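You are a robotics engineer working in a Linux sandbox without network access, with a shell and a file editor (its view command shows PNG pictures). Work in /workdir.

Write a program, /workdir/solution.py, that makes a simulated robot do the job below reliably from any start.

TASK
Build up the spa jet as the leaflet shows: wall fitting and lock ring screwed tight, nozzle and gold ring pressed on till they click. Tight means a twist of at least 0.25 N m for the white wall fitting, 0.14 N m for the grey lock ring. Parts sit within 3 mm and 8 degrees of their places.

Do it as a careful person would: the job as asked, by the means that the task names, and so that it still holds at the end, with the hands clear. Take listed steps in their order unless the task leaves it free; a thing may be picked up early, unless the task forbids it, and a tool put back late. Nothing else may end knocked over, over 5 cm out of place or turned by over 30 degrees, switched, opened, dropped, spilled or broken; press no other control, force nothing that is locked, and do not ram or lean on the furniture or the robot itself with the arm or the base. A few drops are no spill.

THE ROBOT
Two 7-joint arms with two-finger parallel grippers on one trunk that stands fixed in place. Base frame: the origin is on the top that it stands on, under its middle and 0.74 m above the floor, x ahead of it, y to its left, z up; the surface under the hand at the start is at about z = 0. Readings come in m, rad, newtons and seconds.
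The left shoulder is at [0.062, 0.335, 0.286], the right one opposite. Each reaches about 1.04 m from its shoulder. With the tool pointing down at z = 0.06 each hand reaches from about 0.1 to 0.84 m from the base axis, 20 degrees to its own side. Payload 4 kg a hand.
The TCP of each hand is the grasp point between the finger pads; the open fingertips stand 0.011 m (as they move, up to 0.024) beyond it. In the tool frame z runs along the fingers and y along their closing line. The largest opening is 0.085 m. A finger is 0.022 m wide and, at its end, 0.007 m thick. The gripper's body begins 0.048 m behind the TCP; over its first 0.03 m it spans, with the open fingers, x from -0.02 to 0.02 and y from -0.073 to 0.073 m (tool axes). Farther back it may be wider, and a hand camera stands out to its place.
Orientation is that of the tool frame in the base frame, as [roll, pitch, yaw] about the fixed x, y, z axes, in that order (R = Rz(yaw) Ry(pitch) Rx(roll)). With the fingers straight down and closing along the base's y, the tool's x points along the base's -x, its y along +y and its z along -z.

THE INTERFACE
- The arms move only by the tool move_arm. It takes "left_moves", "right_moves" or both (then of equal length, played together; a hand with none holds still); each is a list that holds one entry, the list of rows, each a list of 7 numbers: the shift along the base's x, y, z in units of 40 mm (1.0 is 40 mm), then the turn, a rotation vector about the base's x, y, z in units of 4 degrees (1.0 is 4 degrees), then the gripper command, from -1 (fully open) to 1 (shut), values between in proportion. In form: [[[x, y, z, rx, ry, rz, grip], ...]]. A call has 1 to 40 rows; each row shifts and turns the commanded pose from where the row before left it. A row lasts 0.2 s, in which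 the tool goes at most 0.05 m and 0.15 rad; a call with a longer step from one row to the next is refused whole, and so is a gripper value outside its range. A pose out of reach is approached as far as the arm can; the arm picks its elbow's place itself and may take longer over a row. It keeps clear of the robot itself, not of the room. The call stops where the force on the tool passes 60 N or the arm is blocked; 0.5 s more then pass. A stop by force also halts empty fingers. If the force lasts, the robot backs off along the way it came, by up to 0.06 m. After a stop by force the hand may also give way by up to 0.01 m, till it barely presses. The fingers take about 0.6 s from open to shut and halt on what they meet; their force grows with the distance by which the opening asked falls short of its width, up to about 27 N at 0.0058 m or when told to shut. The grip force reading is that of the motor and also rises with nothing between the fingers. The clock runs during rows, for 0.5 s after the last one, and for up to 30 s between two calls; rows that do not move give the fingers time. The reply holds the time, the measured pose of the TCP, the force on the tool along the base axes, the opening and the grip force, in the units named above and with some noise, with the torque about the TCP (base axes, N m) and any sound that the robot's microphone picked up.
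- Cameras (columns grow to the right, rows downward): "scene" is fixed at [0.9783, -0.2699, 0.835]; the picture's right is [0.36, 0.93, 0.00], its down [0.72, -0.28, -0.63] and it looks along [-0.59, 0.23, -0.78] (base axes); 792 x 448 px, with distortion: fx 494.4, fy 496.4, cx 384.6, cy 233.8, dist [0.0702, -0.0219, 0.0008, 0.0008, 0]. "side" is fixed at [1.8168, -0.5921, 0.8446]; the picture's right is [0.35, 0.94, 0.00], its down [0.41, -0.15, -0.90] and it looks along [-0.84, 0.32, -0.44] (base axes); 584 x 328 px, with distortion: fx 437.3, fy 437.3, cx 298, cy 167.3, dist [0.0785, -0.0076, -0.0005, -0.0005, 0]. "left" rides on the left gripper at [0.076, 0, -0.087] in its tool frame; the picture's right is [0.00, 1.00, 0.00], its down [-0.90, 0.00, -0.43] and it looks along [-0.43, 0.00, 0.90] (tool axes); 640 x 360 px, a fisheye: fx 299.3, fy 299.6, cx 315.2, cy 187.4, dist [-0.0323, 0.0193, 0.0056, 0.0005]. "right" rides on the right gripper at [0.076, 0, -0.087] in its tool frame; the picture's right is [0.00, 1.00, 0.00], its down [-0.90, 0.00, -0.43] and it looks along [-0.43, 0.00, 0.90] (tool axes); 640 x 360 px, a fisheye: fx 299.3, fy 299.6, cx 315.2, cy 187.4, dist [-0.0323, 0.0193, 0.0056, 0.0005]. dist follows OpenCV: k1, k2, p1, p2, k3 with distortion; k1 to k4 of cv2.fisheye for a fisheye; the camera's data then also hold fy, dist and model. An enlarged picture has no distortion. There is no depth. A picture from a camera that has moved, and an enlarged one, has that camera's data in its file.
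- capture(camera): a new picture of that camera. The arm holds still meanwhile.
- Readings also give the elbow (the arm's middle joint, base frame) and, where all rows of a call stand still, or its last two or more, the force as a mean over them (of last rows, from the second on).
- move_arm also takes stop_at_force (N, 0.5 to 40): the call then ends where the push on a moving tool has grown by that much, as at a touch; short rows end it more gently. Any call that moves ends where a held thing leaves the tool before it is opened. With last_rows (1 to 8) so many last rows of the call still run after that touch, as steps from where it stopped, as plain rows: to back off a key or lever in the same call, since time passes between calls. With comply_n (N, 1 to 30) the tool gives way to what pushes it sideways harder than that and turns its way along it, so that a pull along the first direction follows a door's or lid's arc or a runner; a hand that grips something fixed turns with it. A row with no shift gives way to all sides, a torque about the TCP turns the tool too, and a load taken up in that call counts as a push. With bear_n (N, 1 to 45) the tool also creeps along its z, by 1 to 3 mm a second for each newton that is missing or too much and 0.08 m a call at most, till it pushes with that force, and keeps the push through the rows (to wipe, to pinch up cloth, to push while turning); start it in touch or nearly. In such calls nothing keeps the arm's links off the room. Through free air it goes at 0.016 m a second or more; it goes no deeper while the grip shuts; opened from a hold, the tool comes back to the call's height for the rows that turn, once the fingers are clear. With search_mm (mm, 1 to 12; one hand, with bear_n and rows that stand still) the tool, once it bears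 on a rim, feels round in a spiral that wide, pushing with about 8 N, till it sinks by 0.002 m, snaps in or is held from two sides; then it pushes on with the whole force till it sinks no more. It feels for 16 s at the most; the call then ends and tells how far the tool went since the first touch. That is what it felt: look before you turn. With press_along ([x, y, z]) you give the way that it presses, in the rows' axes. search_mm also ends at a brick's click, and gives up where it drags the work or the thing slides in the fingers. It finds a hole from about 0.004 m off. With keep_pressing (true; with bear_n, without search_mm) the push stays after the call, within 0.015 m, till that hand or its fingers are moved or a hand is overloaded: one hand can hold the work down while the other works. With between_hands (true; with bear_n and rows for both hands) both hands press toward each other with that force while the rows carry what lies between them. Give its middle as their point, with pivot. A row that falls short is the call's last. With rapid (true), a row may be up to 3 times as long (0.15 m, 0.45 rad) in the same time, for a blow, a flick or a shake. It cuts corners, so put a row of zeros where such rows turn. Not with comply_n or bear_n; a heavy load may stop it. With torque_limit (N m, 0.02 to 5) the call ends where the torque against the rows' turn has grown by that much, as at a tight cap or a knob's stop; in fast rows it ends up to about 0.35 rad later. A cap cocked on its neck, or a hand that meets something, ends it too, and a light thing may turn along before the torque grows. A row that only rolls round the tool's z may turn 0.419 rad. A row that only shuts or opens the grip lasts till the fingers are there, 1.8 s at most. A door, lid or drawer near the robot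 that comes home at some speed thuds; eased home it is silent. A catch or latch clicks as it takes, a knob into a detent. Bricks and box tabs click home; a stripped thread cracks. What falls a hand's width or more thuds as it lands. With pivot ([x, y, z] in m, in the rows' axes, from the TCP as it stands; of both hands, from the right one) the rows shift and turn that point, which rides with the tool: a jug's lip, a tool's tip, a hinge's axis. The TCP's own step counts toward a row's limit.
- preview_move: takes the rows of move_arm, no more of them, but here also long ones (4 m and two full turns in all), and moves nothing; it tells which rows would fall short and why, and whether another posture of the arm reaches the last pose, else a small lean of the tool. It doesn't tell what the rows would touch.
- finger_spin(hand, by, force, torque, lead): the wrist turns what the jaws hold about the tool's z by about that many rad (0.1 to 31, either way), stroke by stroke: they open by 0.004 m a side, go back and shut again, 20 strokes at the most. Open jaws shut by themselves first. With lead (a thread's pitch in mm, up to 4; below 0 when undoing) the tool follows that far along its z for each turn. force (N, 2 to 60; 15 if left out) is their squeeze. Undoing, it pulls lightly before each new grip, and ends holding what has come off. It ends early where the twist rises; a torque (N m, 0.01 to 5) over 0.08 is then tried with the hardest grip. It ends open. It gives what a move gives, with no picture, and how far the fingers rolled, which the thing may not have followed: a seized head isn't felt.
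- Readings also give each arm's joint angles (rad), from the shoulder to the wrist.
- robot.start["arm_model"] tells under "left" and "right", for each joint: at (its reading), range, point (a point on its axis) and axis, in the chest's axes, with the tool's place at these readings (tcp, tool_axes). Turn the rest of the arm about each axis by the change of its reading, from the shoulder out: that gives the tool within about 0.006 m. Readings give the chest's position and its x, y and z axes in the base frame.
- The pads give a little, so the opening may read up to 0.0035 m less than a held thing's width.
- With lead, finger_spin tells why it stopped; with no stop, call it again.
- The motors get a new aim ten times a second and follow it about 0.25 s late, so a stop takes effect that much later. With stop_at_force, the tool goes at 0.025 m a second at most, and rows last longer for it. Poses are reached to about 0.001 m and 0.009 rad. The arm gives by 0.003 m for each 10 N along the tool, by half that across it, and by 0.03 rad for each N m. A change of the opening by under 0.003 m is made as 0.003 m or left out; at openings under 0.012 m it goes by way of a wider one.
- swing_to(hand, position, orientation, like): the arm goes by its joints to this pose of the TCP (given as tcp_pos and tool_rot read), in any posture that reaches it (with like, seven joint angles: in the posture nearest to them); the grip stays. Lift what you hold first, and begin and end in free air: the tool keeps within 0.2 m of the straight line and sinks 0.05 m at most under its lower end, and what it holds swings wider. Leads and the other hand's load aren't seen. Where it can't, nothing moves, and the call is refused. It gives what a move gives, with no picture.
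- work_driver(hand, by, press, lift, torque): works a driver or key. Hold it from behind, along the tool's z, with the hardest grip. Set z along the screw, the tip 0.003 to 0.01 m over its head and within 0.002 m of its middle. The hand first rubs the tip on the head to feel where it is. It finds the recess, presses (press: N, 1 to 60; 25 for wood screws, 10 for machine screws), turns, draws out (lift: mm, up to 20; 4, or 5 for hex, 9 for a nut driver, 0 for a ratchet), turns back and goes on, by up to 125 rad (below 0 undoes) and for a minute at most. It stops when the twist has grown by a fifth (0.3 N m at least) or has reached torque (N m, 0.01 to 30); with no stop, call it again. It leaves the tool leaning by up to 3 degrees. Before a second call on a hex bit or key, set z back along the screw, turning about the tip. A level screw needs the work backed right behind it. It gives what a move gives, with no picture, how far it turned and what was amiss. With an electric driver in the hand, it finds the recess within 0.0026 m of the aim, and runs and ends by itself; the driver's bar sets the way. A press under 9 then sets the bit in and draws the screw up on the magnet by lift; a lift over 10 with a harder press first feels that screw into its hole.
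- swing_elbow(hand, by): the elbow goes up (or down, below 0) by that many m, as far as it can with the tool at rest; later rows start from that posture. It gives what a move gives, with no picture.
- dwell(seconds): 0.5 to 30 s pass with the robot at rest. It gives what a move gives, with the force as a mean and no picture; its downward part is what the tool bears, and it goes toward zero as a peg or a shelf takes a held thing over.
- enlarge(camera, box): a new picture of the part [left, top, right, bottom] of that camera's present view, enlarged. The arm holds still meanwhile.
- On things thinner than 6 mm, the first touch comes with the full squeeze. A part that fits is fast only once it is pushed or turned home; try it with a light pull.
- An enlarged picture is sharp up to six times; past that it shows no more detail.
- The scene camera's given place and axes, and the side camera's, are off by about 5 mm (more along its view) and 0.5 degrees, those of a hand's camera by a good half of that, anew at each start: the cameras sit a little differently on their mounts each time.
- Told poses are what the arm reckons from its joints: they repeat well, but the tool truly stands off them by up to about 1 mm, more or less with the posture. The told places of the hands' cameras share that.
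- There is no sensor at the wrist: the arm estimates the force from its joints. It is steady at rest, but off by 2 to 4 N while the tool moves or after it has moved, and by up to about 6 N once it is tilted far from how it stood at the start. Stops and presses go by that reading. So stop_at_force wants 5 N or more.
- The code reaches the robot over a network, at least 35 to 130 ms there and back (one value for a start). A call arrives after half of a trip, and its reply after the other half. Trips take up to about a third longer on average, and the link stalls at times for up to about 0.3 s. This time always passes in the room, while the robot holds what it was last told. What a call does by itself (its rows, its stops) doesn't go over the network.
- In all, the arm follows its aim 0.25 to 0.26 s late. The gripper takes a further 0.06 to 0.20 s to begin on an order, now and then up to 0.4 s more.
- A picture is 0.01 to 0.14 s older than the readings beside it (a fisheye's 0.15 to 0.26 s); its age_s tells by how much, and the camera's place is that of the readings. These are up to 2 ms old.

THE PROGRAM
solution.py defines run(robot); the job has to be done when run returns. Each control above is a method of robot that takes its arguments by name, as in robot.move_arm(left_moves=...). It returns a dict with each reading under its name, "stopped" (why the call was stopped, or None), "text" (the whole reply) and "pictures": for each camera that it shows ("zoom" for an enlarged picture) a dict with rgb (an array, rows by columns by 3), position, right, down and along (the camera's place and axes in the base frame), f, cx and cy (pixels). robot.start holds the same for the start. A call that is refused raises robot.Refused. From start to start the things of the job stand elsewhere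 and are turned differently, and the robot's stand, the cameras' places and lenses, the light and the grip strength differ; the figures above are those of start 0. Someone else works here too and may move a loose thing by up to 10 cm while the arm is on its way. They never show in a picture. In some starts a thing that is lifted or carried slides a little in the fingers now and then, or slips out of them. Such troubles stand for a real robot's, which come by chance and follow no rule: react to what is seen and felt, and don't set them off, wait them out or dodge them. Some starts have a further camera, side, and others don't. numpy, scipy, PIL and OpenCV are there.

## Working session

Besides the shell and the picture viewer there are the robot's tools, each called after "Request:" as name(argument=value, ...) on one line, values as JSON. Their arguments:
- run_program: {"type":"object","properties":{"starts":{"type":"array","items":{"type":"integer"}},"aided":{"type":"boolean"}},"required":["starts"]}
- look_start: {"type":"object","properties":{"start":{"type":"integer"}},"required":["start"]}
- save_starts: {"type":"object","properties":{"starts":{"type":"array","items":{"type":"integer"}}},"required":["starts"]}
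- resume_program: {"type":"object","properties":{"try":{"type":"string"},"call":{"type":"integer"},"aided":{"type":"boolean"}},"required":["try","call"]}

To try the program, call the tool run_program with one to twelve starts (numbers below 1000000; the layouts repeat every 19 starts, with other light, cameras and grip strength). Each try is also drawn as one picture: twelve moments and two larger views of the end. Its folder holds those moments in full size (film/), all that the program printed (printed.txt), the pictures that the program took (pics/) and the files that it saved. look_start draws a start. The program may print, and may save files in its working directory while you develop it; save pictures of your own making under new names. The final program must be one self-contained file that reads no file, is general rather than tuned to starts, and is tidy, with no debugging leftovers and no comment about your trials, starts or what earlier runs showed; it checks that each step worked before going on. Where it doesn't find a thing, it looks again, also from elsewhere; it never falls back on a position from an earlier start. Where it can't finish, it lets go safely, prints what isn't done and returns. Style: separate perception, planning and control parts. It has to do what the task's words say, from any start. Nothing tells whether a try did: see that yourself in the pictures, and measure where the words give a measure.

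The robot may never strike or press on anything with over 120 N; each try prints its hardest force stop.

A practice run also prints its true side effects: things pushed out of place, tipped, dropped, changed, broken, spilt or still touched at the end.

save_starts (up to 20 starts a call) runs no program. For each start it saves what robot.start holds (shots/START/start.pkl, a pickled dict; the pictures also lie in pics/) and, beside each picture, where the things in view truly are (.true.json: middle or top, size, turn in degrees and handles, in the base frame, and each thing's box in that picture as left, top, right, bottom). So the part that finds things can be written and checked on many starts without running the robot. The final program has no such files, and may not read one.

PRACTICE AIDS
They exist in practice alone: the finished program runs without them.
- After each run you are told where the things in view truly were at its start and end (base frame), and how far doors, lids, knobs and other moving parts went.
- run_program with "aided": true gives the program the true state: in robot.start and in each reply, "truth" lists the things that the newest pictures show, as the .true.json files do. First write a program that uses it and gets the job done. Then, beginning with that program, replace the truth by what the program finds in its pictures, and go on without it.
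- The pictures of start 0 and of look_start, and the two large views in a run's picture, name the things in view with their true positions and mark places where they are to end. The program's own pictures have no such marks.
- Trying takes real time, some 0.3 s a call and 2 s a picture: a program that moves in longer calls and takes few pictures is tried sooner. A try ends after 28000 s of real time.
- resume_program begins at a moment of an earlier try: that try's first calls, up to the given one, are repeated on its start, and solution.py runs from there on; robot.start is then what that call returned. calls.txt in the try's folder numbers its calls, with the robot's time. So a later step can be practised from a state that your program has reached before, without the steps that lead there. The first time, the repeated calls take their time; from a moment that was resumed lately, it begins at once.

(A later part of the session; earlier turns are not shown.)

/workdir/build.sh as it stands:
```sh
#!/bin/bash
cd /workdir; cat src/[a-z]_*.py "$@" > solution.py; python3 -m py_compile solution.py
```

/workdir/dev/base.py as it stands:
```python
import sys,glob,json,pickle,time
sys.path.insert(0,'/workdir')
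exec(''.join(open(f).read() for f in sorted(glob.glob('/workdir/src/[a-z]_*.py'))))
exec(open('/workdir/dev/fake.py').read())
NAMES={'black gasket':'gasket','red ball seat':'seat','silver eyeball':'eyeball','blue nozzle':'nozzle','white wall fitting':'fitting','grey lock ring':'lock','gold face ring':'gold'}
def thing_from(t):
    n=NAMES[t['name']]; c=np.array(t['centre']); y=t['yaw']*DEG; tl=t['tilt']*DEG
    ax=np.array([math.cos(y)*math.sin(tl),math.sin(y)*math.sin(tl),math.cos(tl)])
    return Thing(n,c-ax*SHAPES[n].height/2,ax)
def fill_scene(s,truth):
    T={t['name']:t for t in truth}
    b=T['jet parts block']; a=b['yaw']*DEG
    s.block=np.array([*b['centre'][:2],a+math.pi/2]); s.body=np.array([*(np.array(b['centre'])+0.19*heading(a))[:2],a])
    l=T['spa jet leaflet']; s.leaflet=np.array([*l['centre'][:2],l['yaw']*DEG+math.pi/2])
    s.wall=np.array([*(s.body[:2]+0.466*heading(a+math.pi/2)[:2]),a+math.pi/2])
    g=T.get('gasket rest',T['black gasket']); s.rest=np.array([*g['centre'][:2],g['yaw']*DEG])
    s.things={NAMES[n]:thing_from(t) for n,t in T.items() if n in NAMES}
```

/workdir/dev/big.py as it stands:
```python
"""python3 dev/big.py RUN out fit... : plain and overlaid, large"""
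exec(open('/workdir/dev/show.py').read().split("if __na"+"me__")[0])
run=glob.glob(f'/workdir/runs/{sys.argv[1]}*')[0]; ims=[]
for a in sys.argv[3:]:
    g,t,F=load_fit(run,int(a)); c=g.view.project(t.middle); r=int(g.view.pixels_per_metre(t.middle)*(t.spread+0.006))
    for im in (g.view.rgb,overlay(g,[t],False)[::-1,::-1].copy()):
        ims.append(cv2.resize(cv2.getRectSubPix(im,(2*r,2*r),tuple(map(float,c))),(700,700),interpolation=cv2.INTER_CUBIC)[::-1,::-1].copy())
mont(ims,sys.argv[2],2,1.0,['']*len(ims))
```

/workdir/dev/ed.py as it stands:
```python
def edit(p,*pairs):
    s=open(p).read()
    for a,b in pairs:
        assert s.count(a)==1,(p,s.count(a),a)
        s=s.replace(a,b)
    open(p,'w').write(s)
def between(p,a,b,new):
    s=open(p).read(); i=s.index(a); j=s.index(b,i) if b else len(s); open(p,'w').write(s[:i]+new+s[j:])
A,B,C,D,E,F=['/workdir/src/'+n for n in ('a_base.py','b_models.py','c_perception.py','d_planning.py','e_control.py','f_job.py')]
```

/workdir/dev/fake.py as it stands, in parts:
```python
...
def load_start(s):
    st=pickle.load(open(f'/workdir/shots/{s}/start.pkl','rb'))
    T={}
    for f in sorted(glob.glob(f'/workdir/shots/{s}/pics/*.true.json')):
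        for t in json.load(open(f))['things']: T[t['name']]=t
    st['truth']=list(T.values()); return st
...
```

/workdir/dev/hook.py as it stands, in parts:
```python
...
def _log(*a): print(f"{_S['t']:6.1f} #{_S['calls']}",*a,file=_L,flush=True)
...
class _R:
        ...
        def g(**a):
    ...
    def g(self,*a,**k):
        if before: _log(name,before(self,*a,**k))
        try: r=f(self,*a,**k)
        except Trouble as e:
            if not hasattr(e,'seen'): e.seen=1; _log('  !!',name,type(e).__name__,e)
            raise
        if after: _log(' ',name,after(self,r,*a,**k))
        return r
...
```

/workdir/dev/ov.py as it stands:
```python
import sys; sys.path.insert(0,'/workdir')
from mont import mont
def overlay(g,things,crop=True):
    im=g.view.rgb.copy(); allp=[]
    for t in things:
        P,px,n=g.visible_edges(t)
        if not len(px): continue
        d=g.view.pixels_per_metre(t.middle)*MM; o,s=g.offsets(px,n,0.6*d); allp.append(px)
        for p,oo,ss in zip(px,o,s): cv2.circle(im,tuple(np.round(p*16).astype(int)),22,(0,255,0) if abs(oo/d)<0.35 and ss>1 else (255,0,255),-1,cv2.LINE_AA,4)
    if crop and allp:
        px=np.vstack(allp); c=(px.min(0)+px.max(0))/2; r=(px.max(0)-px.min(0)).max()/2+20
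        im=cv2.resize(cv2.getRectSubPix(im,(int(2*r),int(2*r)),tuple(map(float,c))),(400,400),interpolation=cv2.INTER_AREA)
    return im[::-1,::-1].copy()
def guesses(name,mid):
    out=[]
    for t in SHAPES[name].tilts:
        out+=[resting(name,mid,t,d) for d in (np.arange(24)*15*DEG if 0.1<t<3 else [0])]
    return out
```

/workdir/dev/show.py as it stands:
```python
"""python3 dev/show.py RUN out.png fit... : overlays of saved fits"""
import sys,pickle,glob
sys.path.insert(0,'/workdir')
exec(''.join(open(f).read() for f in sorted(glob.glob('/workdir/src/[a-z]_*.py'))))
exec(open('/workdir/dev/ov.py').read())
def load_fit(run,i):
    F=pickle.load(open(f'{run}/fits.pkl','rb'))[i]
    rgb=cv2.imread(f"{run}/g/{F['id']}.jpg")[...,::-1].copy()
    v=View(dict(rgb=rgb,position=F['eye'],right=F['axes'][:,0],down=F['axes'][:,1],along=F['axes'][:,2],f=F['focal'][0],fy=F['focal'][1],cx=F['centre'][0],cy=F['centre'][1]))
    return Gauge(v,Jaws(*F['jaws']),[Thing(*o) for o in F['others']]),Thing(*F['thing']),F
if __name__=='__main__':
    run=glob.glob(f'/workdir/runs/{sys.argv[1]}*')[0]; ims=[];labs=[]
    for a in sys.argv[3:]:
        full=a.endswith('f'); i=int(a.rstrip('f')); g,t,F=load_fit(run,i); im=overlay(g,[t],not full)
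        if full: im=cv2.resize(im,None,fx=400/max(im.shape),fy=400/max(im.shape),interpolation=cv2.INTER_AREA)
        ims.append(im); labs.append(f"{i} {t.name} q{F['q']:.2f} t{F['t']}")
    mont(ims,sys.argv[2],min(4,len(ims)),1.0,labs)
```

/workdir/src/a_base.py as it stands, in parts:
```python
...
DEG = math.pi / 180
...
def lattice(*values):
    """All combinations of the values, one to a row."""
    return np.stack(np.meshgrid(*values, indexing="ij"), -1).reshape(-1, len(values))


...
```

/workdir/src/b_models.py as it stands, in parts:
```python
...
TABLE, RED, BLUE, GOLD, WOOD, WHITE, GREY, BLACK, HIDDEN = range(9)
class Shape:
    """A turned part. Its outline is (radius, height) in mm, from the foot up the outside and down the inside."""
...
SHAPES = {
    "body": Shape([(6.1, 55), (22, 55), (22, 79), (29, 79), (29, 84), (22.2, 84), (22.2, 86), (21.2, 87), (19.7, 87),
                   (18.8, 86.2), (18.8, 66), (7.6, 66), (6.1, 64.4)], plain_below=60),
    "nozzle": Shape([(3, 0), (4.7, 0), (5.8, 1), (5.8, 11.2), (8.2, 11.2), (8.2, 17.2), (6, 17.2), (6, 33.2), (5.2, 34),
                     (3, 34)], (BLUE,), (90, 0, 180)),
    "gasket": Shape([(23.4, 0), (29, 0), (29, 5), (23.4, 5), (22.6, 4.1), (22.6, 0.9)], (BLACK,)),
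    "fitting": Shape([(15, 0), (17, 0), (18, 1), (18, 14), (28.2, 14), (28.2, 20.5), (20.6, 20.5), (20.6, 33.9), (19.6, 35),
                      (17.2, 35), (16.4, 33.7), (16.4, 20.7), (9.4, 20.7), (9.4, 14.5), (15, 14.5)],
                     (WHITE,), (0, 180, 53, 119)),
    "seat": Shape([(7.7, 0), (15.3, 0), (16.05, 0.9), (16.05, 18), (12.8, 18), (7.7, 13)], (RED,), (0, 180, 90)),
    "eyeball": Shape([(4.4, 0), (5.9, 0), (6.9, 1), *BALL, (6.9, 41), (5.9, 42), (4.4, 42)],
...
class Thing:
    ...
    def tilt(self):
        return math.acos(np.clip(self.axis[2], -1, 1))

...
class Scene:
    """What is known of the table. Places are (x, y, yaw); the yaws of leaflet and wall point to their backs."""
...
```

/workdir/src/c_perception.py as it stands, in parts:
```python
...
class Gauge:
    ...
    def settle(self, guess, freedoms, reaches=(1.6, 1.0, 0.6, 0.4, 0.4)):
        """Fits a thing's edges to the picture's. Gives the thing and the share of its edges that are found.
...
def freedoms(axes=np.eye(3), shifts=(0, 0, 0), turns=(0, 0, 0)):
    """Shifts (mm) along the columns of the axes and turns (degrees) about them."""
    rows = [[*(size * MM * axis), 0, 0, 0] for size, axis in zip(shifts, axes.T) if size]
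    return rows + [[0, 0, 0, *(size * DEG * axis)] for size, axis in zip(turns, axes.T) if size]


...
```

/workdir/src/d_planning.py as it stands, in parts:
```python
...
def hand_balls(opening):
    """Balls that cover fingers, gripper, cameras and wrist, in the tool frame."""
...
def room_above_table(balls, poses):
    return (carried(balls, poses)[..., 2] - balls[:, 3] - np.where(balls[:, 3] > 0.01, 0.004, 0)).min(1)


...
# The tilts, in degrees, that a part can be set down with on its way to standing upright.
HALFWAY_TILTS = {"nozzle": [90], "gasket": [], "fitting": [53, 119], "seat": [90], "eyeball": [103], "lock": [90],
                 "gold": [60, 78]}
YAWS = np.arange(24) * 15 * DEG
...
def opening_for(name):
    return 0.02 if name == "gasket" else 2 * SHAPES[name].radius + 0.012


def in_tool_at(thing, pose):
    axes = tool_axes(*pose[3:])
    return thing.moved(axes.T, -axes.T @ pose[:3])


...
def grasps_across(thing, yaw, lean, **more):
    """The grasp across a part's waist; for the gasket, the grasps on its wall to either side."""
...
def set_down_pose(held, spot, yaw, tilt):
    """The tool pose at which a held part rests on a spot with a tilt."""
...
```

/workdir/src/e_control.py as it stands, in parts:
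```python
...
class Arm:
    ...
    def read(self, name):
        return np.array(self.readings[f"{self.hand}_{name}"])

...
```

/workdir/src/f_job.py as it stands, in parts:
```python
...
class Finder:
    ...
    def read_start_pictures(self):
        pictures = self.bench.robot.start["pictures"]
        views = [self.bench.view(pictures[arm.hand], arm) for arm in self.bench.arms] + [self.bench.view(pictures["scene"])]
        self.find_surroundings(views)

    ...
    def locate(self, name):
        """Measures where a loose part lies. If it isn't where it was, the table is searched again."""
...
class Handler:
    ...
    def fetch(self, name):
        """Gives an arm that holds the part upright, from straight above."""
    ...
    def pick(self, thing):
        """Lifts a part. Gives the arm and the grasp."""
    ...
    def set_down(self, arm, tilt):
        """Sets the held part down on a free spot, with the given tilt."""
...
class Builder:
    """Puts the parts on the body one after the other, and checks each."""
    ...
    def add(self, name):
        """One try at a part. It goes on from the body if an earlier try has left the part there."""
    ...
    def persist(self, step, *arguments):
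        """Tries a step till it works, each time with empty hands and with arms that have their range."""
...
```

View /workdir/v/a.png

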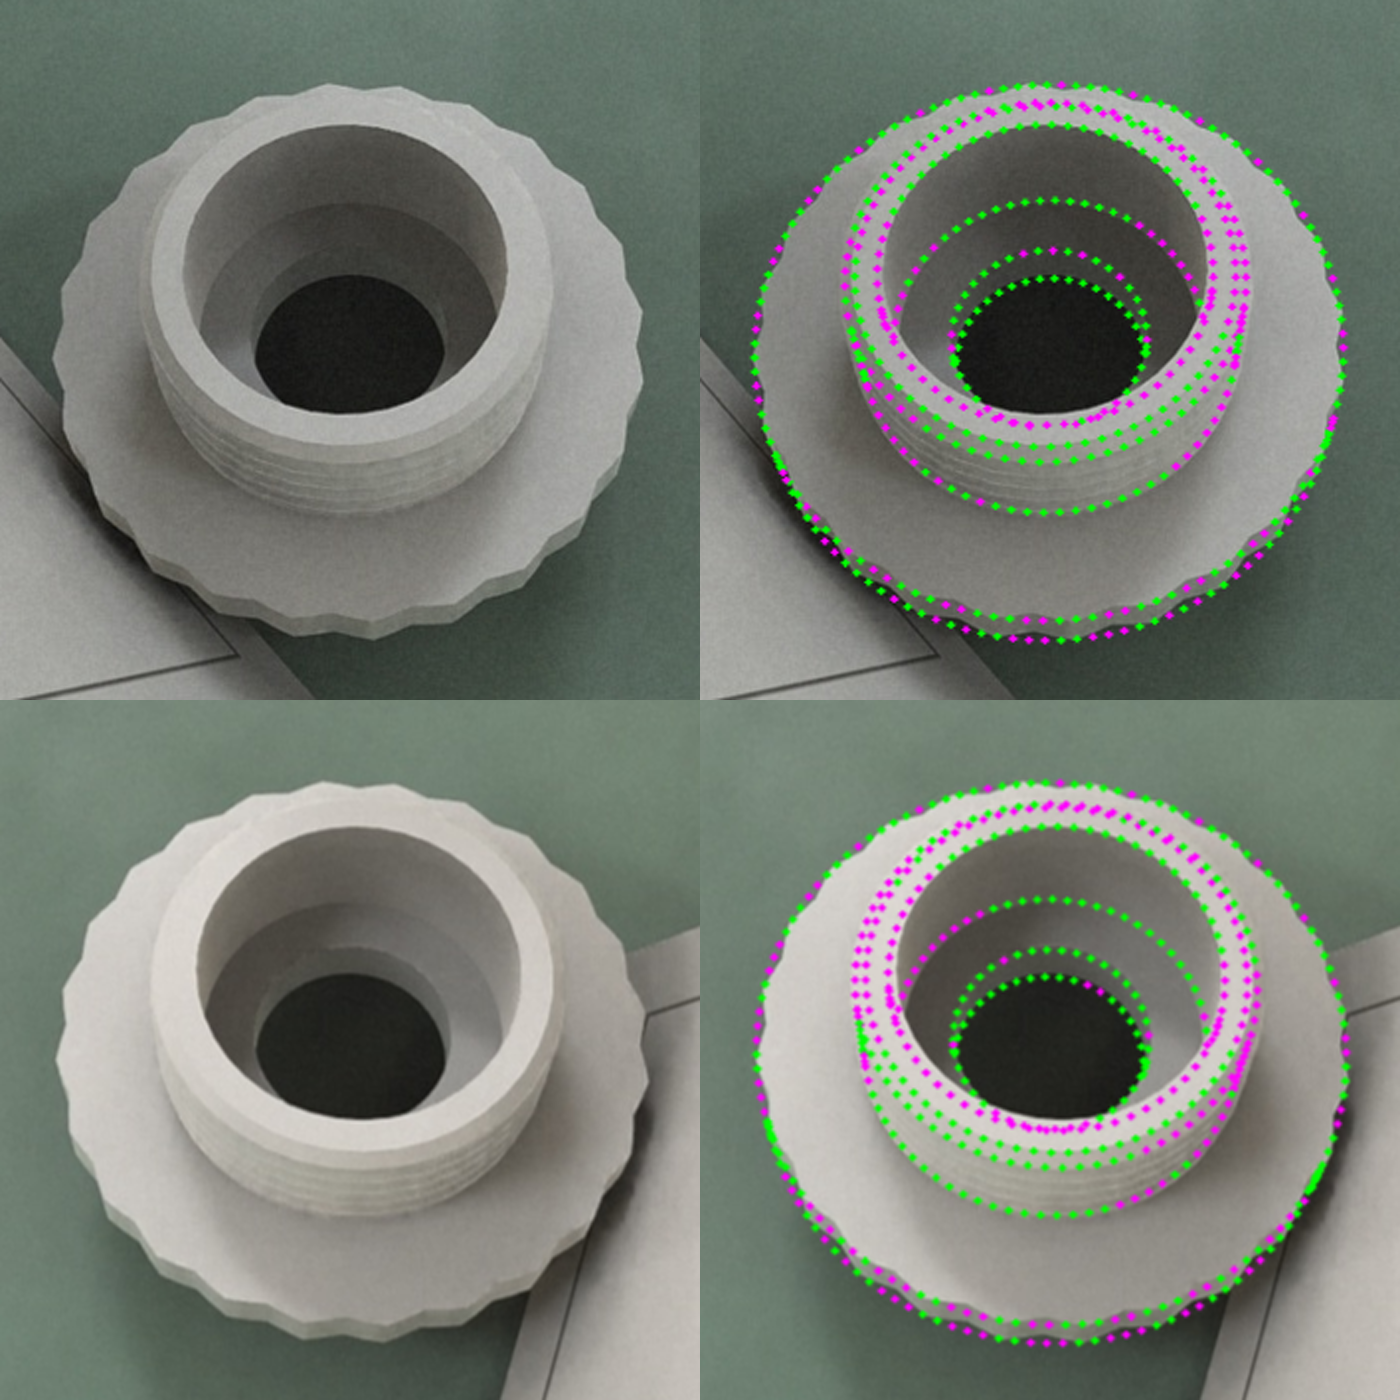

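```bash
cd /workdir && cat > dev/e11.py <<'EOF'


# experiment: turn parts over, photograph, right them again
GOOD_FIT,FAIR_FIT,POOR_FIT=0.45,0.42,0.38
_ug=useful_grasps
def _tip(B,name,next_tilt):
    global useful_grasps
    def ug(thing):
        grasps=[]; swing=thing.tilt-next_tilt
        for direction,sense,offset in lattice(YAWS if math.sin(thing.tilt)<0.14 else [thing.direction],[1,-1],np.array([0,7,-7,14,-14])*DEG):
            grasps+=grasps_across(thing,direction+(sense<0)*math.pi,sense*(offset-swing/2),next_tilt=next_tilt,penalty=5*abs(offset))
        ends=np.array([set_down_pose(in_tool_at(thing,g.pose),np.zeros(3),0,next_tilt) for g in grasps])
        return [g for g,r in zip(grasps,room_above_table(hand_balls(opening_for(name)),ends)) if r>0.001]
    thing=B.finder.locate(name)
    if thing.tilt>next_tilt-10*DEG: return
    useful_grasps=ug
    try: arm,grasp=B.handler.pick(thing)
    finally: useful_grasps=_ug
    B.handler.set_down(arm,grasp.next_tilt)
def _build(B):
    B.finder.read_start_pictures(); B.persist(B.finder.get_bearings)
    k=int(abs(B.scene.body[0])*20+0.5)%2
    for name,chain in ((('fitting',(53,119,180)),('gold',(90,180))) if k else (('seat',(90,180)),('lock',(90,180)),('eyeball',(103,180)))):
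        try:
            for t in chain: _log('######## tip',name,t); B.persist(_tip,B,name,t*DEG)
            _log('######## right',name)
            def back():
                arm=B.handler.fetch(name); B.handler.set_down(arm,0.0)
            B.persist(back)
        except Trouble as e: print('fail',name,e)
Builder.build=_build
TRIES=3
EOF
./build.sh dev/hook.py dev/e11.py; python3 - <<'EOF'
exec(open('/workdir/dev/base.py').read())
for n in range(19):
    S=Scene(); fill_scene(S,load_start(n)['truth']); print(n,np.round(S.body,2),int(abs(S.body[0])*20+0.5)%2,end=' | ')
EOF
```

```text
0 [ 0.45 -0.02  0.  ] 1 | 1 [ 0.28  0.   -1.57] 0 | 2 [ 0.33  0.05 -1.57] 1 | 3 [ 0.33 -0.05 -1.57] 1 | 4 [ 0.5  -0.02  0.  ] 0 | 5 [ 0.6  -0.02  0.  ] 0 | 6 [ 0.28  0.   -1.57] 0 | 7 [ 0.33 -0.05 -1.57] 1 | 8 [ 0.28 -0.1  -1.57] 0 | 9 [ 0.45 -0.02  0.  ] 1 | 10 [ 0.33 -0.15 -1.57] 1 | 11 [ 0.6  -0.02  0.  ] 0 | 12 [ 0.5  -0.02  0.  ] 0 | 13 [ 0.33 -0.05 -1.57] 1 | 14 [ 0.6  -0.02  0.  ] 0 | 15 [ 0.33 -0.05 -1.57] 1 | 16 [ 0.6  -0.02  0.  ] 0 | 17 [ 0.45 -0.02  0.  ] 1 | 18 [ 0.23  0.05 -1.57] 1 | 
```

Request:
run_program(starts=[0,4,13,6], aided=true)

```text
start 0: the program ran to its end; ended at 988 s after 631 calls; force stops 0; side effects: none; picture: runs/036_start0/film.png
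truly, at the start (base frame, m): black gasket middle [0.157, -0.121, 0.011], turned 10.0 degrees; red ball seat middle [0.501, -0.16, 0.009], turned -139.0 degrees; silver eyeball middle [0.382, -0.119, 0.021], turned 43.0 degrees; blue nozzle middle [0.396, 0.126, 0.009], turned -115.0 degrees; white wall fitting middle [0.156, 0.074, 0.018], turned -98.0 degrees; grey lock ring middle [0.631, 0.025, 0.015], turned 102.0 degrees; gold face ring middle [0.726, -0.006, 0.009], turned 83.0 degrees; spa jet leaflet middle [0.498, 0.283, 0.133], turned 6.0 degrees; jet parts block middle [0.26, -0.016, 0.008], turned 0.0 degrees
truly, at the end (base frame, m): black gasket middle [0.157, -0.121, 0.011], turned 10.0 degrees; red ball seat middle [0.501, -0.16, 0.009], turned -139.0 degrees; silver eyeball middle [0.382, -0.119, 0.021], turned 43.0 degrees; blue nozzle middle [0.396, 0.126, 0.009], turned -115.0 degrees; white wall fitting middle [0.445, -0.28, 0.018], turned 165.0 degrees; grey lock ring middle [0.631, 0.025, 0.015], turned 102.0 degrees; gold face ring middle [0.596, -0.158, 0.009], turned -48.0 degrees
Setback: the gold won't stand upright within reach
Setback: the gold won't stand upright within reach
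Setback: the gold won't stand upright within reach
fail gold the gold won't stand upright within reach
Not done: nozzle, gasket, fitting, seat, eyeball, lock, gold

start 4: the program ran to its end; ended at 545 s after 369 calls; force stops 0; side effects: none; picture: runs/036_start4/film.png
truly, at the start (base frame, m): black gasket middle [0.26, -0.188, 0.011], turned -26.0 degrees; red ball seat middle [0.871, -0.02, 0.009], turned 150.0 degrees; silver eyeball middle [0.395, -0.14, 0.021], turned 23.0 degrees; blue nozzle middle [0.582, -0.131, 0.009], turned -120.0 degrees; white wall fitting middle [0.213, 0.089, 0.018], turned -62.0 degrees; grey lock ring middle [0.699, -0.035, 0.015], turned 65.0 degrees; gold face ring middle [0.665, -0.149, 0.009], turned -166.0 degrees; spa jet leaflet middle [0.512, 0.264, 0.133], turned 9.0 degrees; jet parts block middle [0.31, -0.016, 0.008], turned 0.0 degrees; gasket rest middle [0.26, -0.188, 0.004], turned -26.0 degrees
truly, at the end (base frame, m): black gasket middle [0.26, -0.188, 0.011], turned -26.0 degrees; red ball seat middle [0.5, -0.255, 0.009], turned 105.0 degrees; silver eyeball middle [0.449, -0.155, 0.021], turned 175.0 degrees; blue nozzle middle [0.582, -0.131, 0.009], turned -120.0 degrees; white wall fitting middle [0.213, 0.089, 0.018], turned -62.0 degrees; grey lock ring middle [0.6, -0.28, 0.015], turned 30.0 degrees; gold face ring middle [0.665, -0.149, 0.009], turned -166.0 degrees
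Not done: nozzle, gasket, fitting, seat, eyeball, lock, gold

start 13: the program ran to its end; ended at 1138 s after 645 calls; force stops 0; side effects: none; picture: runs/036_start13/film.png
truly, at the start (base frame, m): black gasket middle [0.248, 0.278, 0.011], turned -91.0 degrees; red ball seat middle [0.375, -0.39, 0.009], turned -44.0 degrees; silver eyeball middle [0.214, 0.08, 0.021], turned 15.0 degrees; blue nozzle middle [0.441, -0.09, 0.009], turned 139.0 degrees; white wall fitting middle [0.465, 0.229, 0.018], turned -148.0 degrees; grey lock ring middle [0.363, -0.264, 0.015], turned -6.0 degrees; gold face ring middle [0.253, -0.214, 0.009], turned -117.0 degrees; spa jet leaflet middle [0.619, -0.053, 0.133], turned -91.0 degrees; gasket rest middle [0.248, 0.278, 0.004], turned -91.0 degrees; jet parts block middle [0.334, 0.14, 0.008], turned -90.0 degrees
truly, at the end (base frame, m): black gasket middle [0.248, 0.278, 0.011], turned -91.0 degrees; red ball seat middle [0.375, -0.39, 0.009], turned -44.0 degrees; silver eyeball middle [0.214, 0.08, 0.021], turned 15.0 degrees; blue nozzle middle [0.441, -0.09, 0.009], turned 139.0 degrees; white wall fitting middle [0.457, 0.264, 0.018], turned -135.0 degrees; grey lock ring middle [0.363, -0.264, 0.015], turned -6.0 degrees; gold face ring middle [0.136, -0.145, 0.009], turned 65.0 degrees
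Setback: the gold has been moved
Setback: the gold won't stand upright within reach
Setback: the gold won't stand upright within reach
Setback: the gold won't stand upright within reach
fail gold the gold won't stand upright within reach
Not done: nozzle, gasket, fitting, seat, eyeball, lock, gold

start 6: the program ran to its end; ended at 617 s after 370 calls; force stops 0; side effects: none; picture: runs/036_start6/film.png
truly, at the start (base frame, m): black gasket middle [0.293, 0.298, 0.011], turned -114.0 degrees; red ball seat middle [0.376, -0.085, 0.009], turned -76.0 degrees; silver eyeball middle [0.154, 0.29, 0.021], turned 2.0 degrees; blue nozzle middle [0.383, -0.015, 0.009], turned -141.0 degrees; white wall fitting middle [0.394, 0.097, 0.018], turned 153.0 degrees; grey lock ring middle [0.166, -0.004, 0.015], turned 144.0 degrees; gold face ring middle [0.252, -0.339, 0.009], turned 2.0 degrees; spa jet leaflet middle [0.585, 0.031, 0.133], turned -79.0 degrees; gasket rest middle [0.293, 0.298, 0.004], turned -114.0 degrees; jet parts block middle [0.284, 0.19, 0.008], turned -90.0 degrees
truly, at the end (base frame, m): black gasket middle [0.293, 0.298, 0.011], turned -114.0 degrees; red ball seat middle [0.449, -0.284, 0.009], turned 45.0 degrees; silver eyeball middle [0.449, -0.41, 0.021], turned -86.0 degrees; blue nozzle middle [0.383, -0.015, 0.009], turned -141.0 degrees; white wall fitting middle [0.394, 0.097, 0.018], turned 153.0 degrees; grey lock ring middle [0.477, 0.339, 0.015], turned -75.0 degrees; gold face ring middle [0.252, -0.339, 0.009], turned 2.0 degrees
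Setback: the lock has been moved
Setback: the left arm has not swung as planned
Not done: nozzle, gasket, fitting, seat, eyeball, lock, gold
```

```bash
cd /workdir && cat > dev/tumble.py <<'EOF'
import re,sys,glob
for run in sorted(glob.glob(f'/workdir/runs/{sys.argv[1]}*')):
    print('==',run); out=[]
    for l in open(run+'/log.txt'):
        m=re.search(r'(measure|choose\d+) g\d+/(\d+) (\w+) .*? tilt([\d.]+) (?:err\[(.*?)\] ttilt(\d+) )?q([\d.]+)',l)
        if m: out.append(f"{m[2]}:{float(m[4]):.0f}/{m[6]}:{m[7][2:]}")
        elif '####' in l or '!!' in l or 'set_down' in l:
            print(' '.join(out), '' if 'set_down' in l else ' '.join(l.split()[2:])); out=[]
    print(' '.join(out))
EOF
python3 dev/tumble.py 036_start0 | head -24; python3 dev/tumble.py 036_start13 | head -16;  python3 dev/tumble.py 036_start4;  python3 dev/tumble.py 036_start6; grep -B3 -A3 "not swung" runs/036_start6/log.txt | cut -c1-250
```

```text
== /workdir/runs/036_start0
 ######## tip fitting 53
8:0/0:87 9:0/0:83 10:0/0:83 11:1/0:69 12:52/52:81 
 ######## tip fitting 119
13:55/55:84 14:57/55:73 15:56/55:60 16:56/55:51 17:118/118:49 
 ######## tip fitting 180
18:180/None:54 19:176/None:47 ######## right fitting
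20:180/None:53 21:178/None:59 22:180/None:55 23:180/None:66 24:179/180:67 25:119/118:67 
26:180/180:57 27:178/180:55 28:180/180:48 29:180/180:45 30:179/180:48 31:118/120:53 
32:120/121:52 33:121/121:52 34:122/121:63 35:122/121:58 36:122/121:50 37:53/53:53 
38:55/55:69 39:122/55:62 40:56/55:63 41:56/55:59 42:58/55:64 43:1/3:64 
44:0/0:77 45:6/0:54 46:0/0:80 47:0/0:81 48:0/0:78 49:0/0:75 
 ######## tip gold 90
50:0/0:85 51:0/0:86 52:0/0:80 53:0/0:85 54:90/90:79 
 ######## tip gold 180
55:180/180:84 ######## right gold
56:180/180:83 57:180/180:90 58:180/180:93 59:180/180:94 60:78/78:93 
61:180/180:84 62:180/180:90 63:180/180:94 64:180/179:94 65:78/78:92 
66:180/180:81 67:180/180:89 68:180/180:94 69:180/180:95 70:78/78:93 
71:180/180:82 72:180/180:90 73:180/180:94 74:180/180:93 75:78/78:93 
76:180/180:83 77:180/180:91 78:180/180:94 79:180/179:94 80:78/78:93 
81:180/180:83 82:180/180:90 83:180/180:94 84:180/180:94 85:78/78:93 
86:180/180:83 87:180/180:90 88:180/180:94 89:180/180:94 90:78/78:93 
91:180/180:82 92:180/180:90 93:180/180:94 94:180/180:94 95:78/78:93 
== /workdir/runs/036_start13
 ######## tip fitting 53
8:0/0:81 9:0/0:81 10:0/0:76 11:0/0:74 12:53/52:68 
 ######## tip fitting 119
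13:56/55:69 14:123/55:57 15:56/55:66 16:56/55:67 17:56/55:57 18:118/118:42 19:132/118:55 
 ######## tip fitting 180
20:180/180:48 21:176/180:52 ######## right fitting
22:180/180:48 23:176/180:51 24:180/180:42 25:180/180:44 26:178/180:57 27:119/122:54 
28:120/121:53 29:138/121:55 30:122/121:64 31:122/121:62 32:122/121:59 33:52/54:47 34:58/54:49 
35:57/55:73 36:58/55:68 37:57/55:66 38:57/55:65 39:57/55:66 40:1/2:66 
41:0/0:71 42:5/0:60 43:0/0:83 44:0/0:84 45:0/0:80 46:0/1:79 
 ######## tip gold 90
47:0/0:91 48:0/0:20 !! confirm Trouble the gold has been moved
49:0/0:45 50:0/0:92 51:0/0:82 52:0/0:85 53:0/0:87 54:92/90:56 55:92/90:56 56:90/90:79 
 ######## tip gold 180
57:90/180:39 58:26/180:43 59:180/180:90 ######## right gold
== /workdir/runs/036_start4
 ######## tip seat 90
8:0/0:97 9:0/0:98 10:0/0:99 11:0/0:97 12:89/90:51 13:87/90:76 
 ######## tip seat 180
14:90/90:92 15:90/90:97 16:90/90:97 17:90/90:98 18:90/90:98 
 ######## right seat
19:90/90:97 20:90/90:94 21:90/90:94 22:90/90:92 23:1/1:53 24:5/1:78 
25:0/0:98 26:0/0:99 27:0/0:98 28:0/0:97 29:0/0:98 
 ######## tip lock 90
30:0/0:83 31:0/0:99 32:0/0:98 33:0/0:99 34:90/91:94 
 ######## tip lock 180
35:90/90:72 36:90/90:81 37:90/90:76 38:90/90:78 39:90/90:75 40:90/90:78 
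 ######## right lock
41:90/90:74 42:90/90:81 43:89/90:87 44:89/90:95 45:91/90:90 46:2/2:97 
47:0/0:83 48:0/0:88 49:0/0:83 50:1/0:82 51:0/1:88 
 ######## tip eyeball 103
52:0/0:93 53:0/0:97 54:0/0:95 55:0/1:95 56:103/103:95 
 ######## tip eyeball 180
57:105/103:86 58:105/103:89 59:104/103:82 60:104/103:90 61:179/179:93 
 ######## right eyeball
62:180/180:94 63:180/180:94 64:180/180:91 65:180/180:96 66:102/103:84 67:102/103:83 
68:104/103:88 69:100/103:79 70:100/103:80 71:100/103:85 72:2/4:94 
73:0/0:96 74:0/0:96 75:0/0:95 76:1/1:95 77:0/1:84 78:0/1:84 

== /workdir/runs/036_start6
 ######## tip seat 90
8:0/0:98 9:0/0:96 10:0/0:96 11:0/0:70 12:88/88:53 13:88/88:54 
 ######## tip seat 180
14:90/90:97 15:90/90:96 16:90/90:96 17:90/90:97 18:90/90:97 
 ######## right seat
19:90/90:97 20:90/90:91 21:90/90:93 22:90/90:89 23:0/0:95 
24:0/0:99 25:0/0:99 26:0/0:97 27:0/0:97 28:0/0:97 
 ######## tip lock 90
29:0/0:79 30:2/0:69 31:0/0:23 !! confirm Trouble the lock has been moved
32:0/0:80 33:0/0:89 34:0/0:96 35:0/0:92 36:90/90:82 37:90/90:84 
 ######## tip lock 180
38:90/90:74 39:90/90:84 40:89/90:80 41:89/90:69 42:89/90:66 43:90/92:64 
 ######## right lock
44:89/90:74 45:89/90:77 !! unwind Trouble the left arm has not swung as planned
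46:88/90:60 47:89/90:76 48:90/90:90 49:90/90:94 50:91/90:95 51:1/1:94 
52:0/0:81 53:0/0:87 54:0/0:84 55:1/0:91 56:0/1:94 
 ######## tip eyeball 103
57:0/0:95 58:0/0:96 59:0/0:94 60:1/0:86 61:102/103:60 62:97/103:66 
 ######## tip eyeball 180
63:104/103:85 64:104/103:90 65:104/103:85 66:104/103:85 67:102/102:97 
 ######## right eyeball
68:104/103:81 69:97/103:69 70:101/103:73 71:99/103:70 72:2/4:85 
73:0/0:93 74:0/0:95 75:0/0:93 76:1/1:93 77:1/1:95 

 320.9 #201    measure g41/44 lock foot[489.1 347.6 23.3] tilt88.6 err[-0.7 0.2 -0.4] ttilt90 q0.74
 320.9 #201    measure g41/45 lock foot[488.6 347.4 22.1] tilt88.9 err[-1.2 -0.0 -1.6] ttilt90 q0.77
 329.9 #202 unwind left [ 1.6  0.7  2.5  1.7 -1.   0.7  0.4]
 338.1 #205   !! unwind Trouble the left arm has not swung as planned
 347.1 #207   hover left [476.3 340.2] 0.075 yaw180 lean0
 347.1 #209    measure g42/46 lock foot[488.8 347.8 23.2] tilt88.5 err[-0.9 0.4 -0.4] ttilt90 q0.60
 347.1 #209    measure g42/47 lock foot[488.0 347.8 21.2] tilt89.0 err[-1.7 0.3 -2.5] ttilt90 q0.76
```

```bash
cd /workdir && python3 dev/big.py 036_start0 v/a.png 13 32 && python3 dev/big.py 036_start0 v/b.png 36 46
```

```text
(no output)
```

View /workdir/v/a.png

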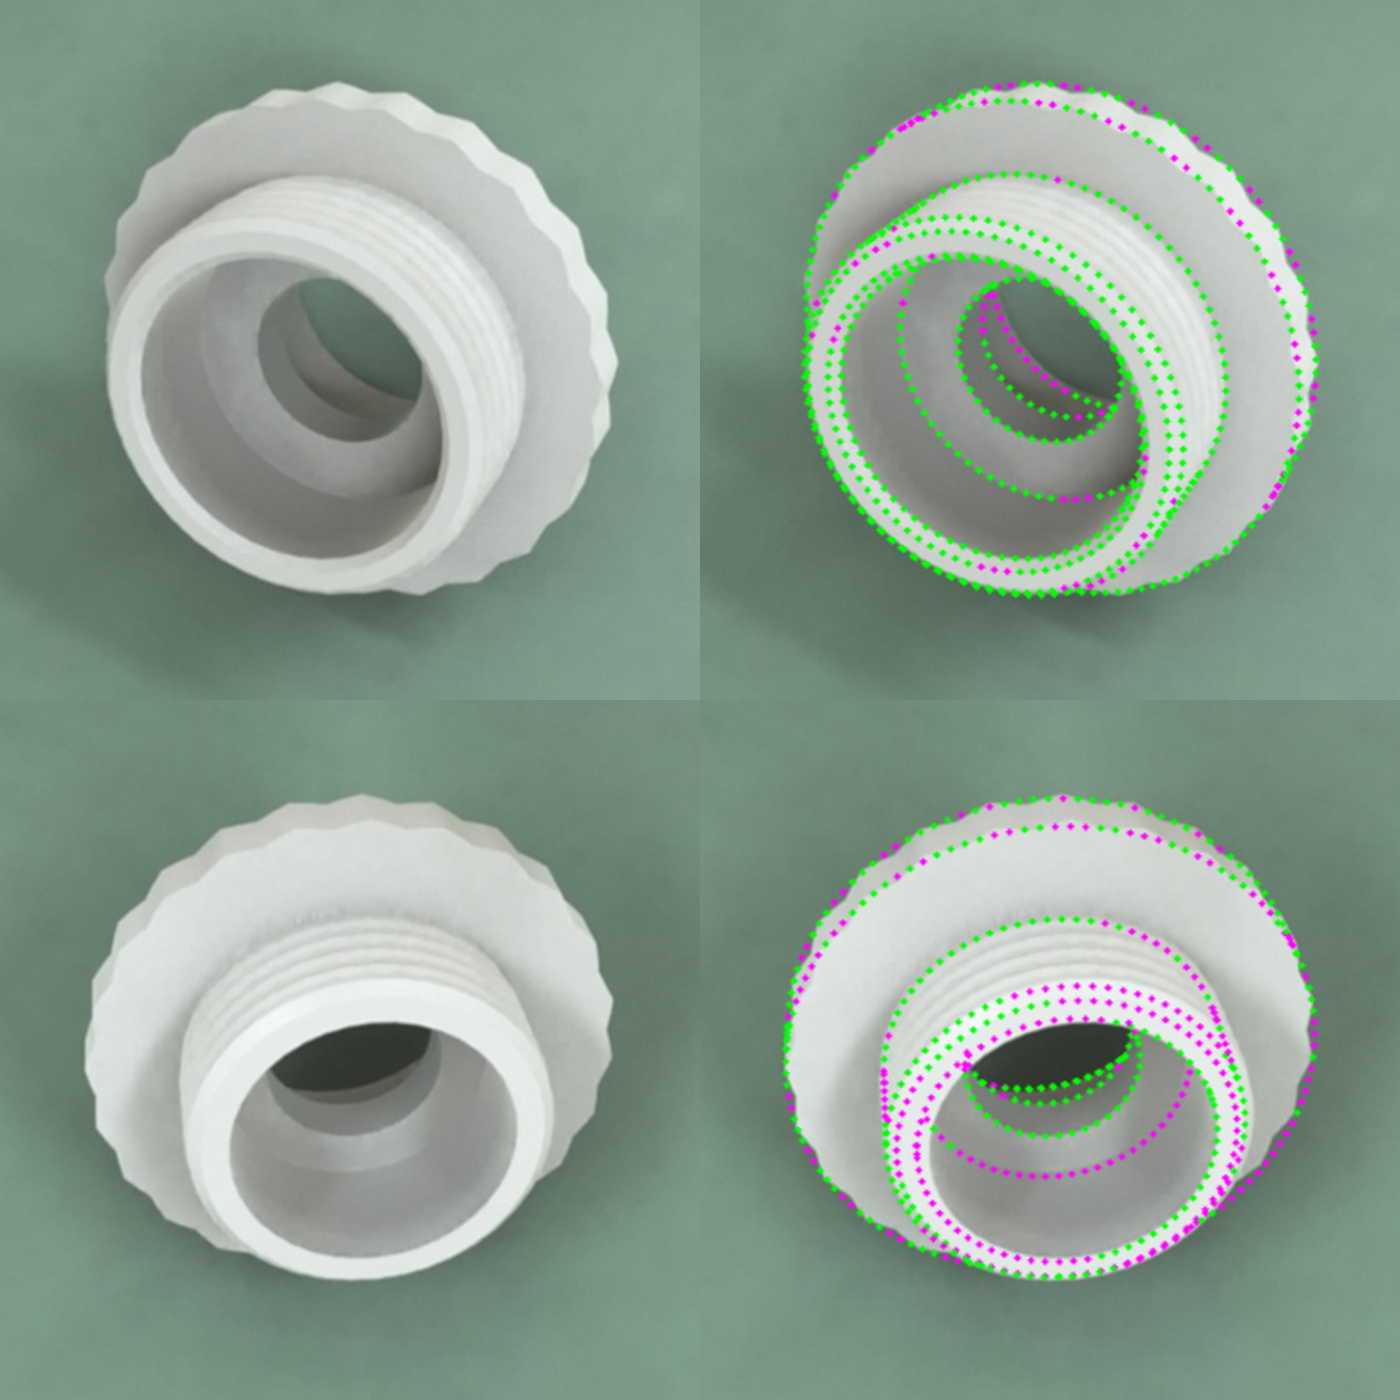

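View /workdir/v/b.png

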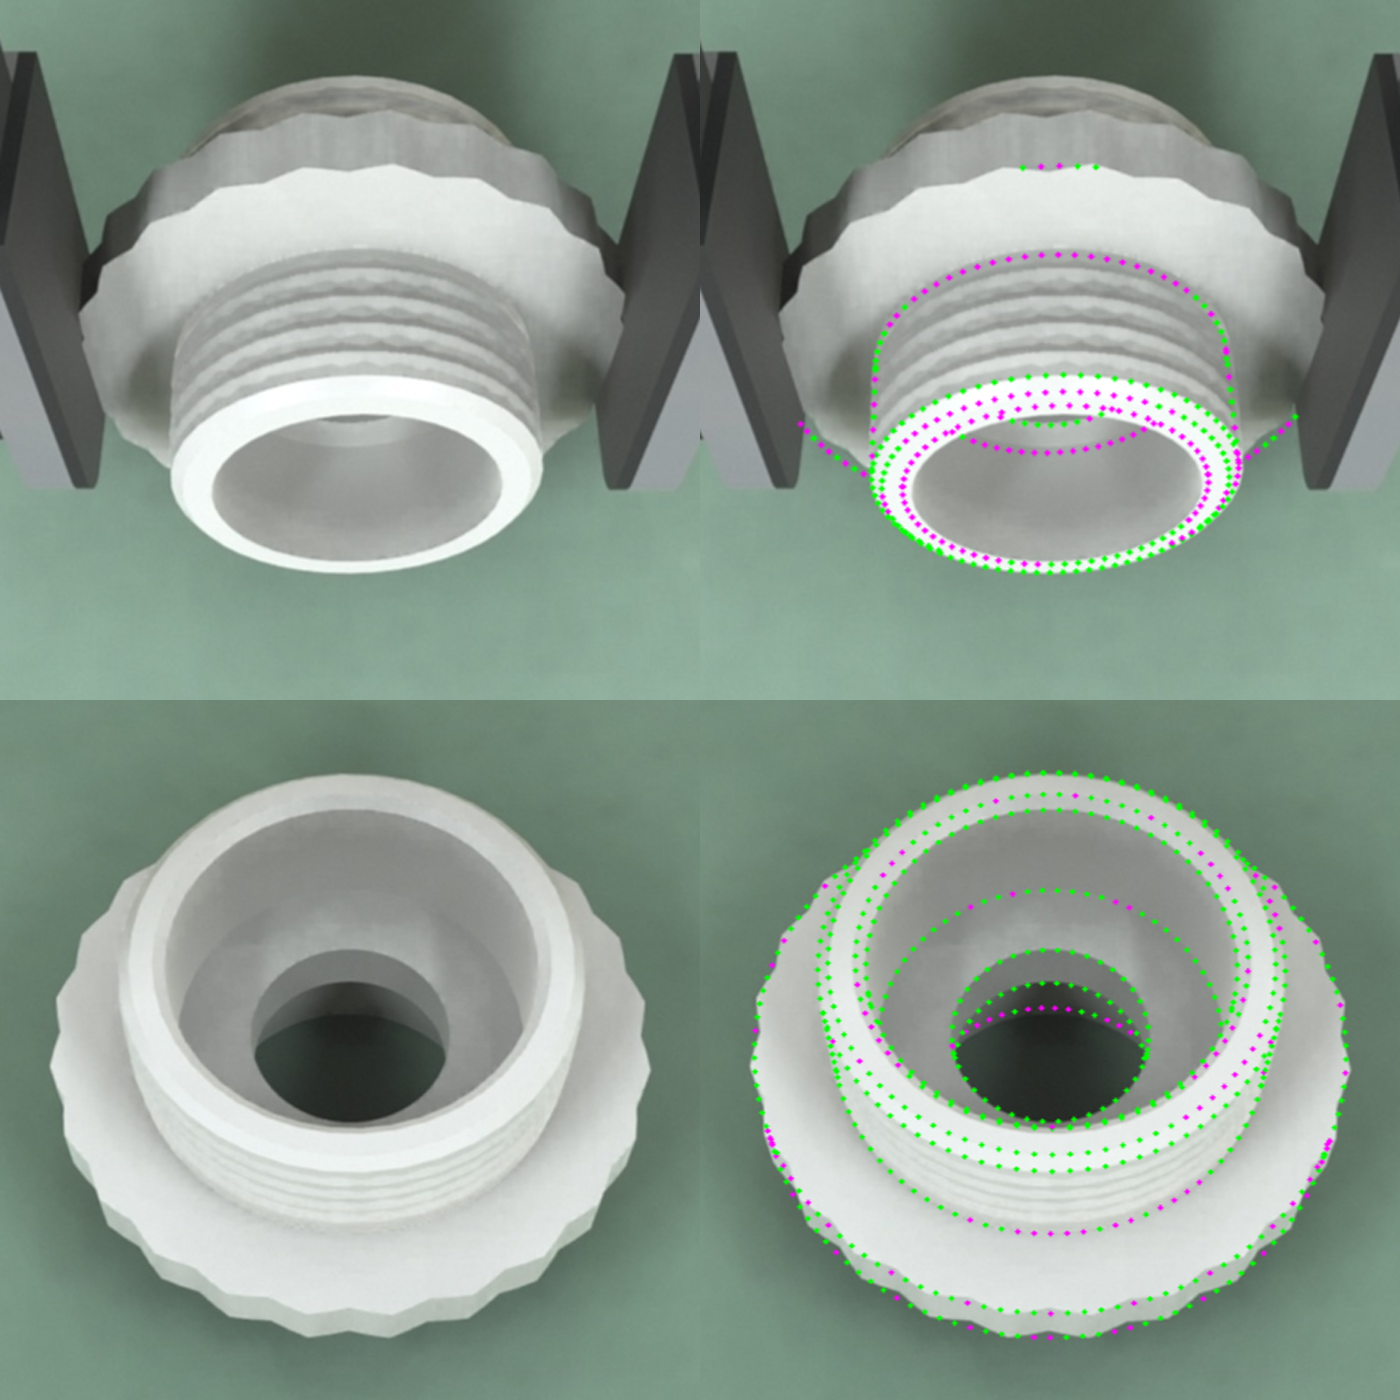

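```bash
cd /workdir && cat > dev/opt.py <<'EOF'
exec(open('/workdir/dev/show.py').read().split("if __na"+"me__")[0])
import re
def dataset(name,runs,keep=lambda tilt:True):
    out=[]
    for run in sum((sorted(glob.glob(f'/workdir/runs/{r}')) for r in runs),[]):
        seen=set()
        for l in open(run+'/log.txt'):
            m=re.search(r'(measure|choose\d+) g(\d+)/(\d+) (\w+) .*? tilt([\d.]+) err\[(.*?)\] ttilt(\d+) q([\d.]+)',l)
            if m and m[4]==name and m[2] not in seen and abs(float(m[5])-int(m[7]))<4 and np.abs(np.array(m[6].split(),float)).max()<2.5 and keep(int(m[7])):
                seen.add(m[2]); out.append((*load_fit(run,int(m[3]))[:2],int(m[7])))
    return out
def fr(t): return freedoms(shifts=(1.5,1.5,0.5))+freedoms(t.axes,turns=(1.5,1.5,0))
def optimise(name,make,P,data,steps,rounds=2):
    def score(P,update=False):
        o=SHAPES[name]; SHAPES[name]=Shape(make(**P),o.colours,o.tilts/DEG); qs=[]
        for i,(g,t,tl) in enumerate(data):
            s,q=g.settle(t,fr(t),(1.0,0.6,0.4) if update else (0.6,0.4)); qs.append(q)
            if update: data[i]=(g,s,tl)
        return np.array(qs)
    def show(qs):
        T=np.array([d[2] for d in data]); return {k:(round(qs[m].mean(),2),round(qs[m].min(),2)) for k in (0,55,90,120,180) for m in [np.abs(T-k)<17] if m.any()}
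    qs=score(P); print('start',show(qs),flush=True); best=qs.mean()
    for _ in range(rounds):
        for k in P:
            for sign in (1,-1):
                moved=False
                while True:
                    Q=dict(P); Q[k]=round(Q[k]+sign*steps,2); v=score(Q).mean()
                    if v<best+0.0015: break
                    best,P,moved=v,Q,True
                if moved: break
        score(P,True); qs=score(P); best=qs.mean(); print(P,show(qs),flush=True); steps/=2
    return P
EOF
cat > /tmp/t.py <<'EOF'
exec(open('/workdir/dev/opt.py').read())
data=dataset('fitting',['036_start*','035_start12'],lambda t:t>10)[::2]+dataset('fitting',['035_start*'],lambda t:t<10)[::3]
print(len(data))
def make(bore,r0,c,rt,f0,R,f1,rT,c2,H,ri,c3,s1,h,s0):
    return [(bore,0),(r0,0),(rt,c),(rt,f0),(R,f0),(R,f1),(rT,f1),(rT,H-c2),(rT-1,H),(ri+0.8,H),(ri,H-c3),(ri,s1),(h,s1),(h,s0),(bore,s0)]
P=dict(bore=14.3,r0=17.2,c=1,rt=18.2,f0=14,R=28.2,f1=20.5,rT=20.6,c2=1.1,H=35,ri=16.4,c3=1.3,s1=20.7,h=9.4,s0=14.5)
optimise('fitting',make,P,data,0.3)
EOF
time python3 /tmp/t.py
```

```text
38
start {0: (np.float64(0.82), np.float64(0.7)), 55: (np.float64(0.72), np.float64(0.68)), 120: (np.float64(0.74), np.float64(0.68)), 180: (np.float64(0.72), np.float64(0.69))}
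{'bore': 14.3, 'r0': 17.2, 'c': 1, 'rt': 18.5, 'f0': 14.6, 'R': 28.2, 'f1': 20.8, 'rT': 20.6, 'c2': 1.1, 'H': 34.7, 'ri': 16.4, 'c3': 1.0, 's1': 20.7, 'h': 9.4, 's0': 14.5} {0: (np.float64(0.83), np.float64(0.73)), 55: (np.float64(0.88), np.float64(0.83)), 120: (np.float64(0.86), np.float64(0.8)), 180: (np.float64(0.83), np.float64(0.79))}
{'bore': 14.45, 'r0': 17.35, 'c': 1, 'rt': 18.65, 'f0': 14.75, 'R': 28.2, 'f1': 20.8, 'rT': 20.6, 'c2': 1.1, 'H': 34.7, 'ri': 16.4, 'c3': 1.0, 's1': 20.7, 'h': 9.4, 's0': 14.5} {0: (np.float64(0.83), np.float64(0.73)), 55: (np.float64(0.89), np.float64(0.84)), 120: (np.float64(0.88), np.float64(0.84)), 180: (np.float64(0.86), np.float64(0.82))}
real	0m47.056s
user	0m43.703s
sys	0m0.413s
```

```bash
cd /workdir && cat > /tmp/p7.py <<'EOF'
exec(open('/workdir/dev/ed.py').read())
between(B,'    "fitting": Shape(','    "seat": Shape(','''    "fitting": Shape([(14.4, 0), (17.4, 0), (18.6, 1.1), (18.6, 14.8), (28.2, 14.8), (28.2, 20.8), (20.6, 20.8),
                      (20.6, 33.7), (19.6, 34.8), (17.2, 34.8), (16.4, 33.8), (16.4, 20.8), (9.4, 20.8), (9.4, 14.6),
                      (14.4, 14.6)], (WHITE,), (0, 180, 55, 121)),
''')
edit(D,('"fitting": [53, 119]','"fitting": [55, 121]'))
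EOF
python3 /tmp/p7.py; python3 dev/show.py 036_start6 v/a.png 11 12 13 30 38 43 61 62; python3 dev/show.py 036_start13 v/b.png 54 56 57f 59 60 61 62 63; python3 -c "
import cv2,numpy as np
cv2.imwrite('v/a.png',np.vstack([cv2.imread('v/a.png'),cv2.imread('v/b.png')]))"
```

```text
(no output)
```

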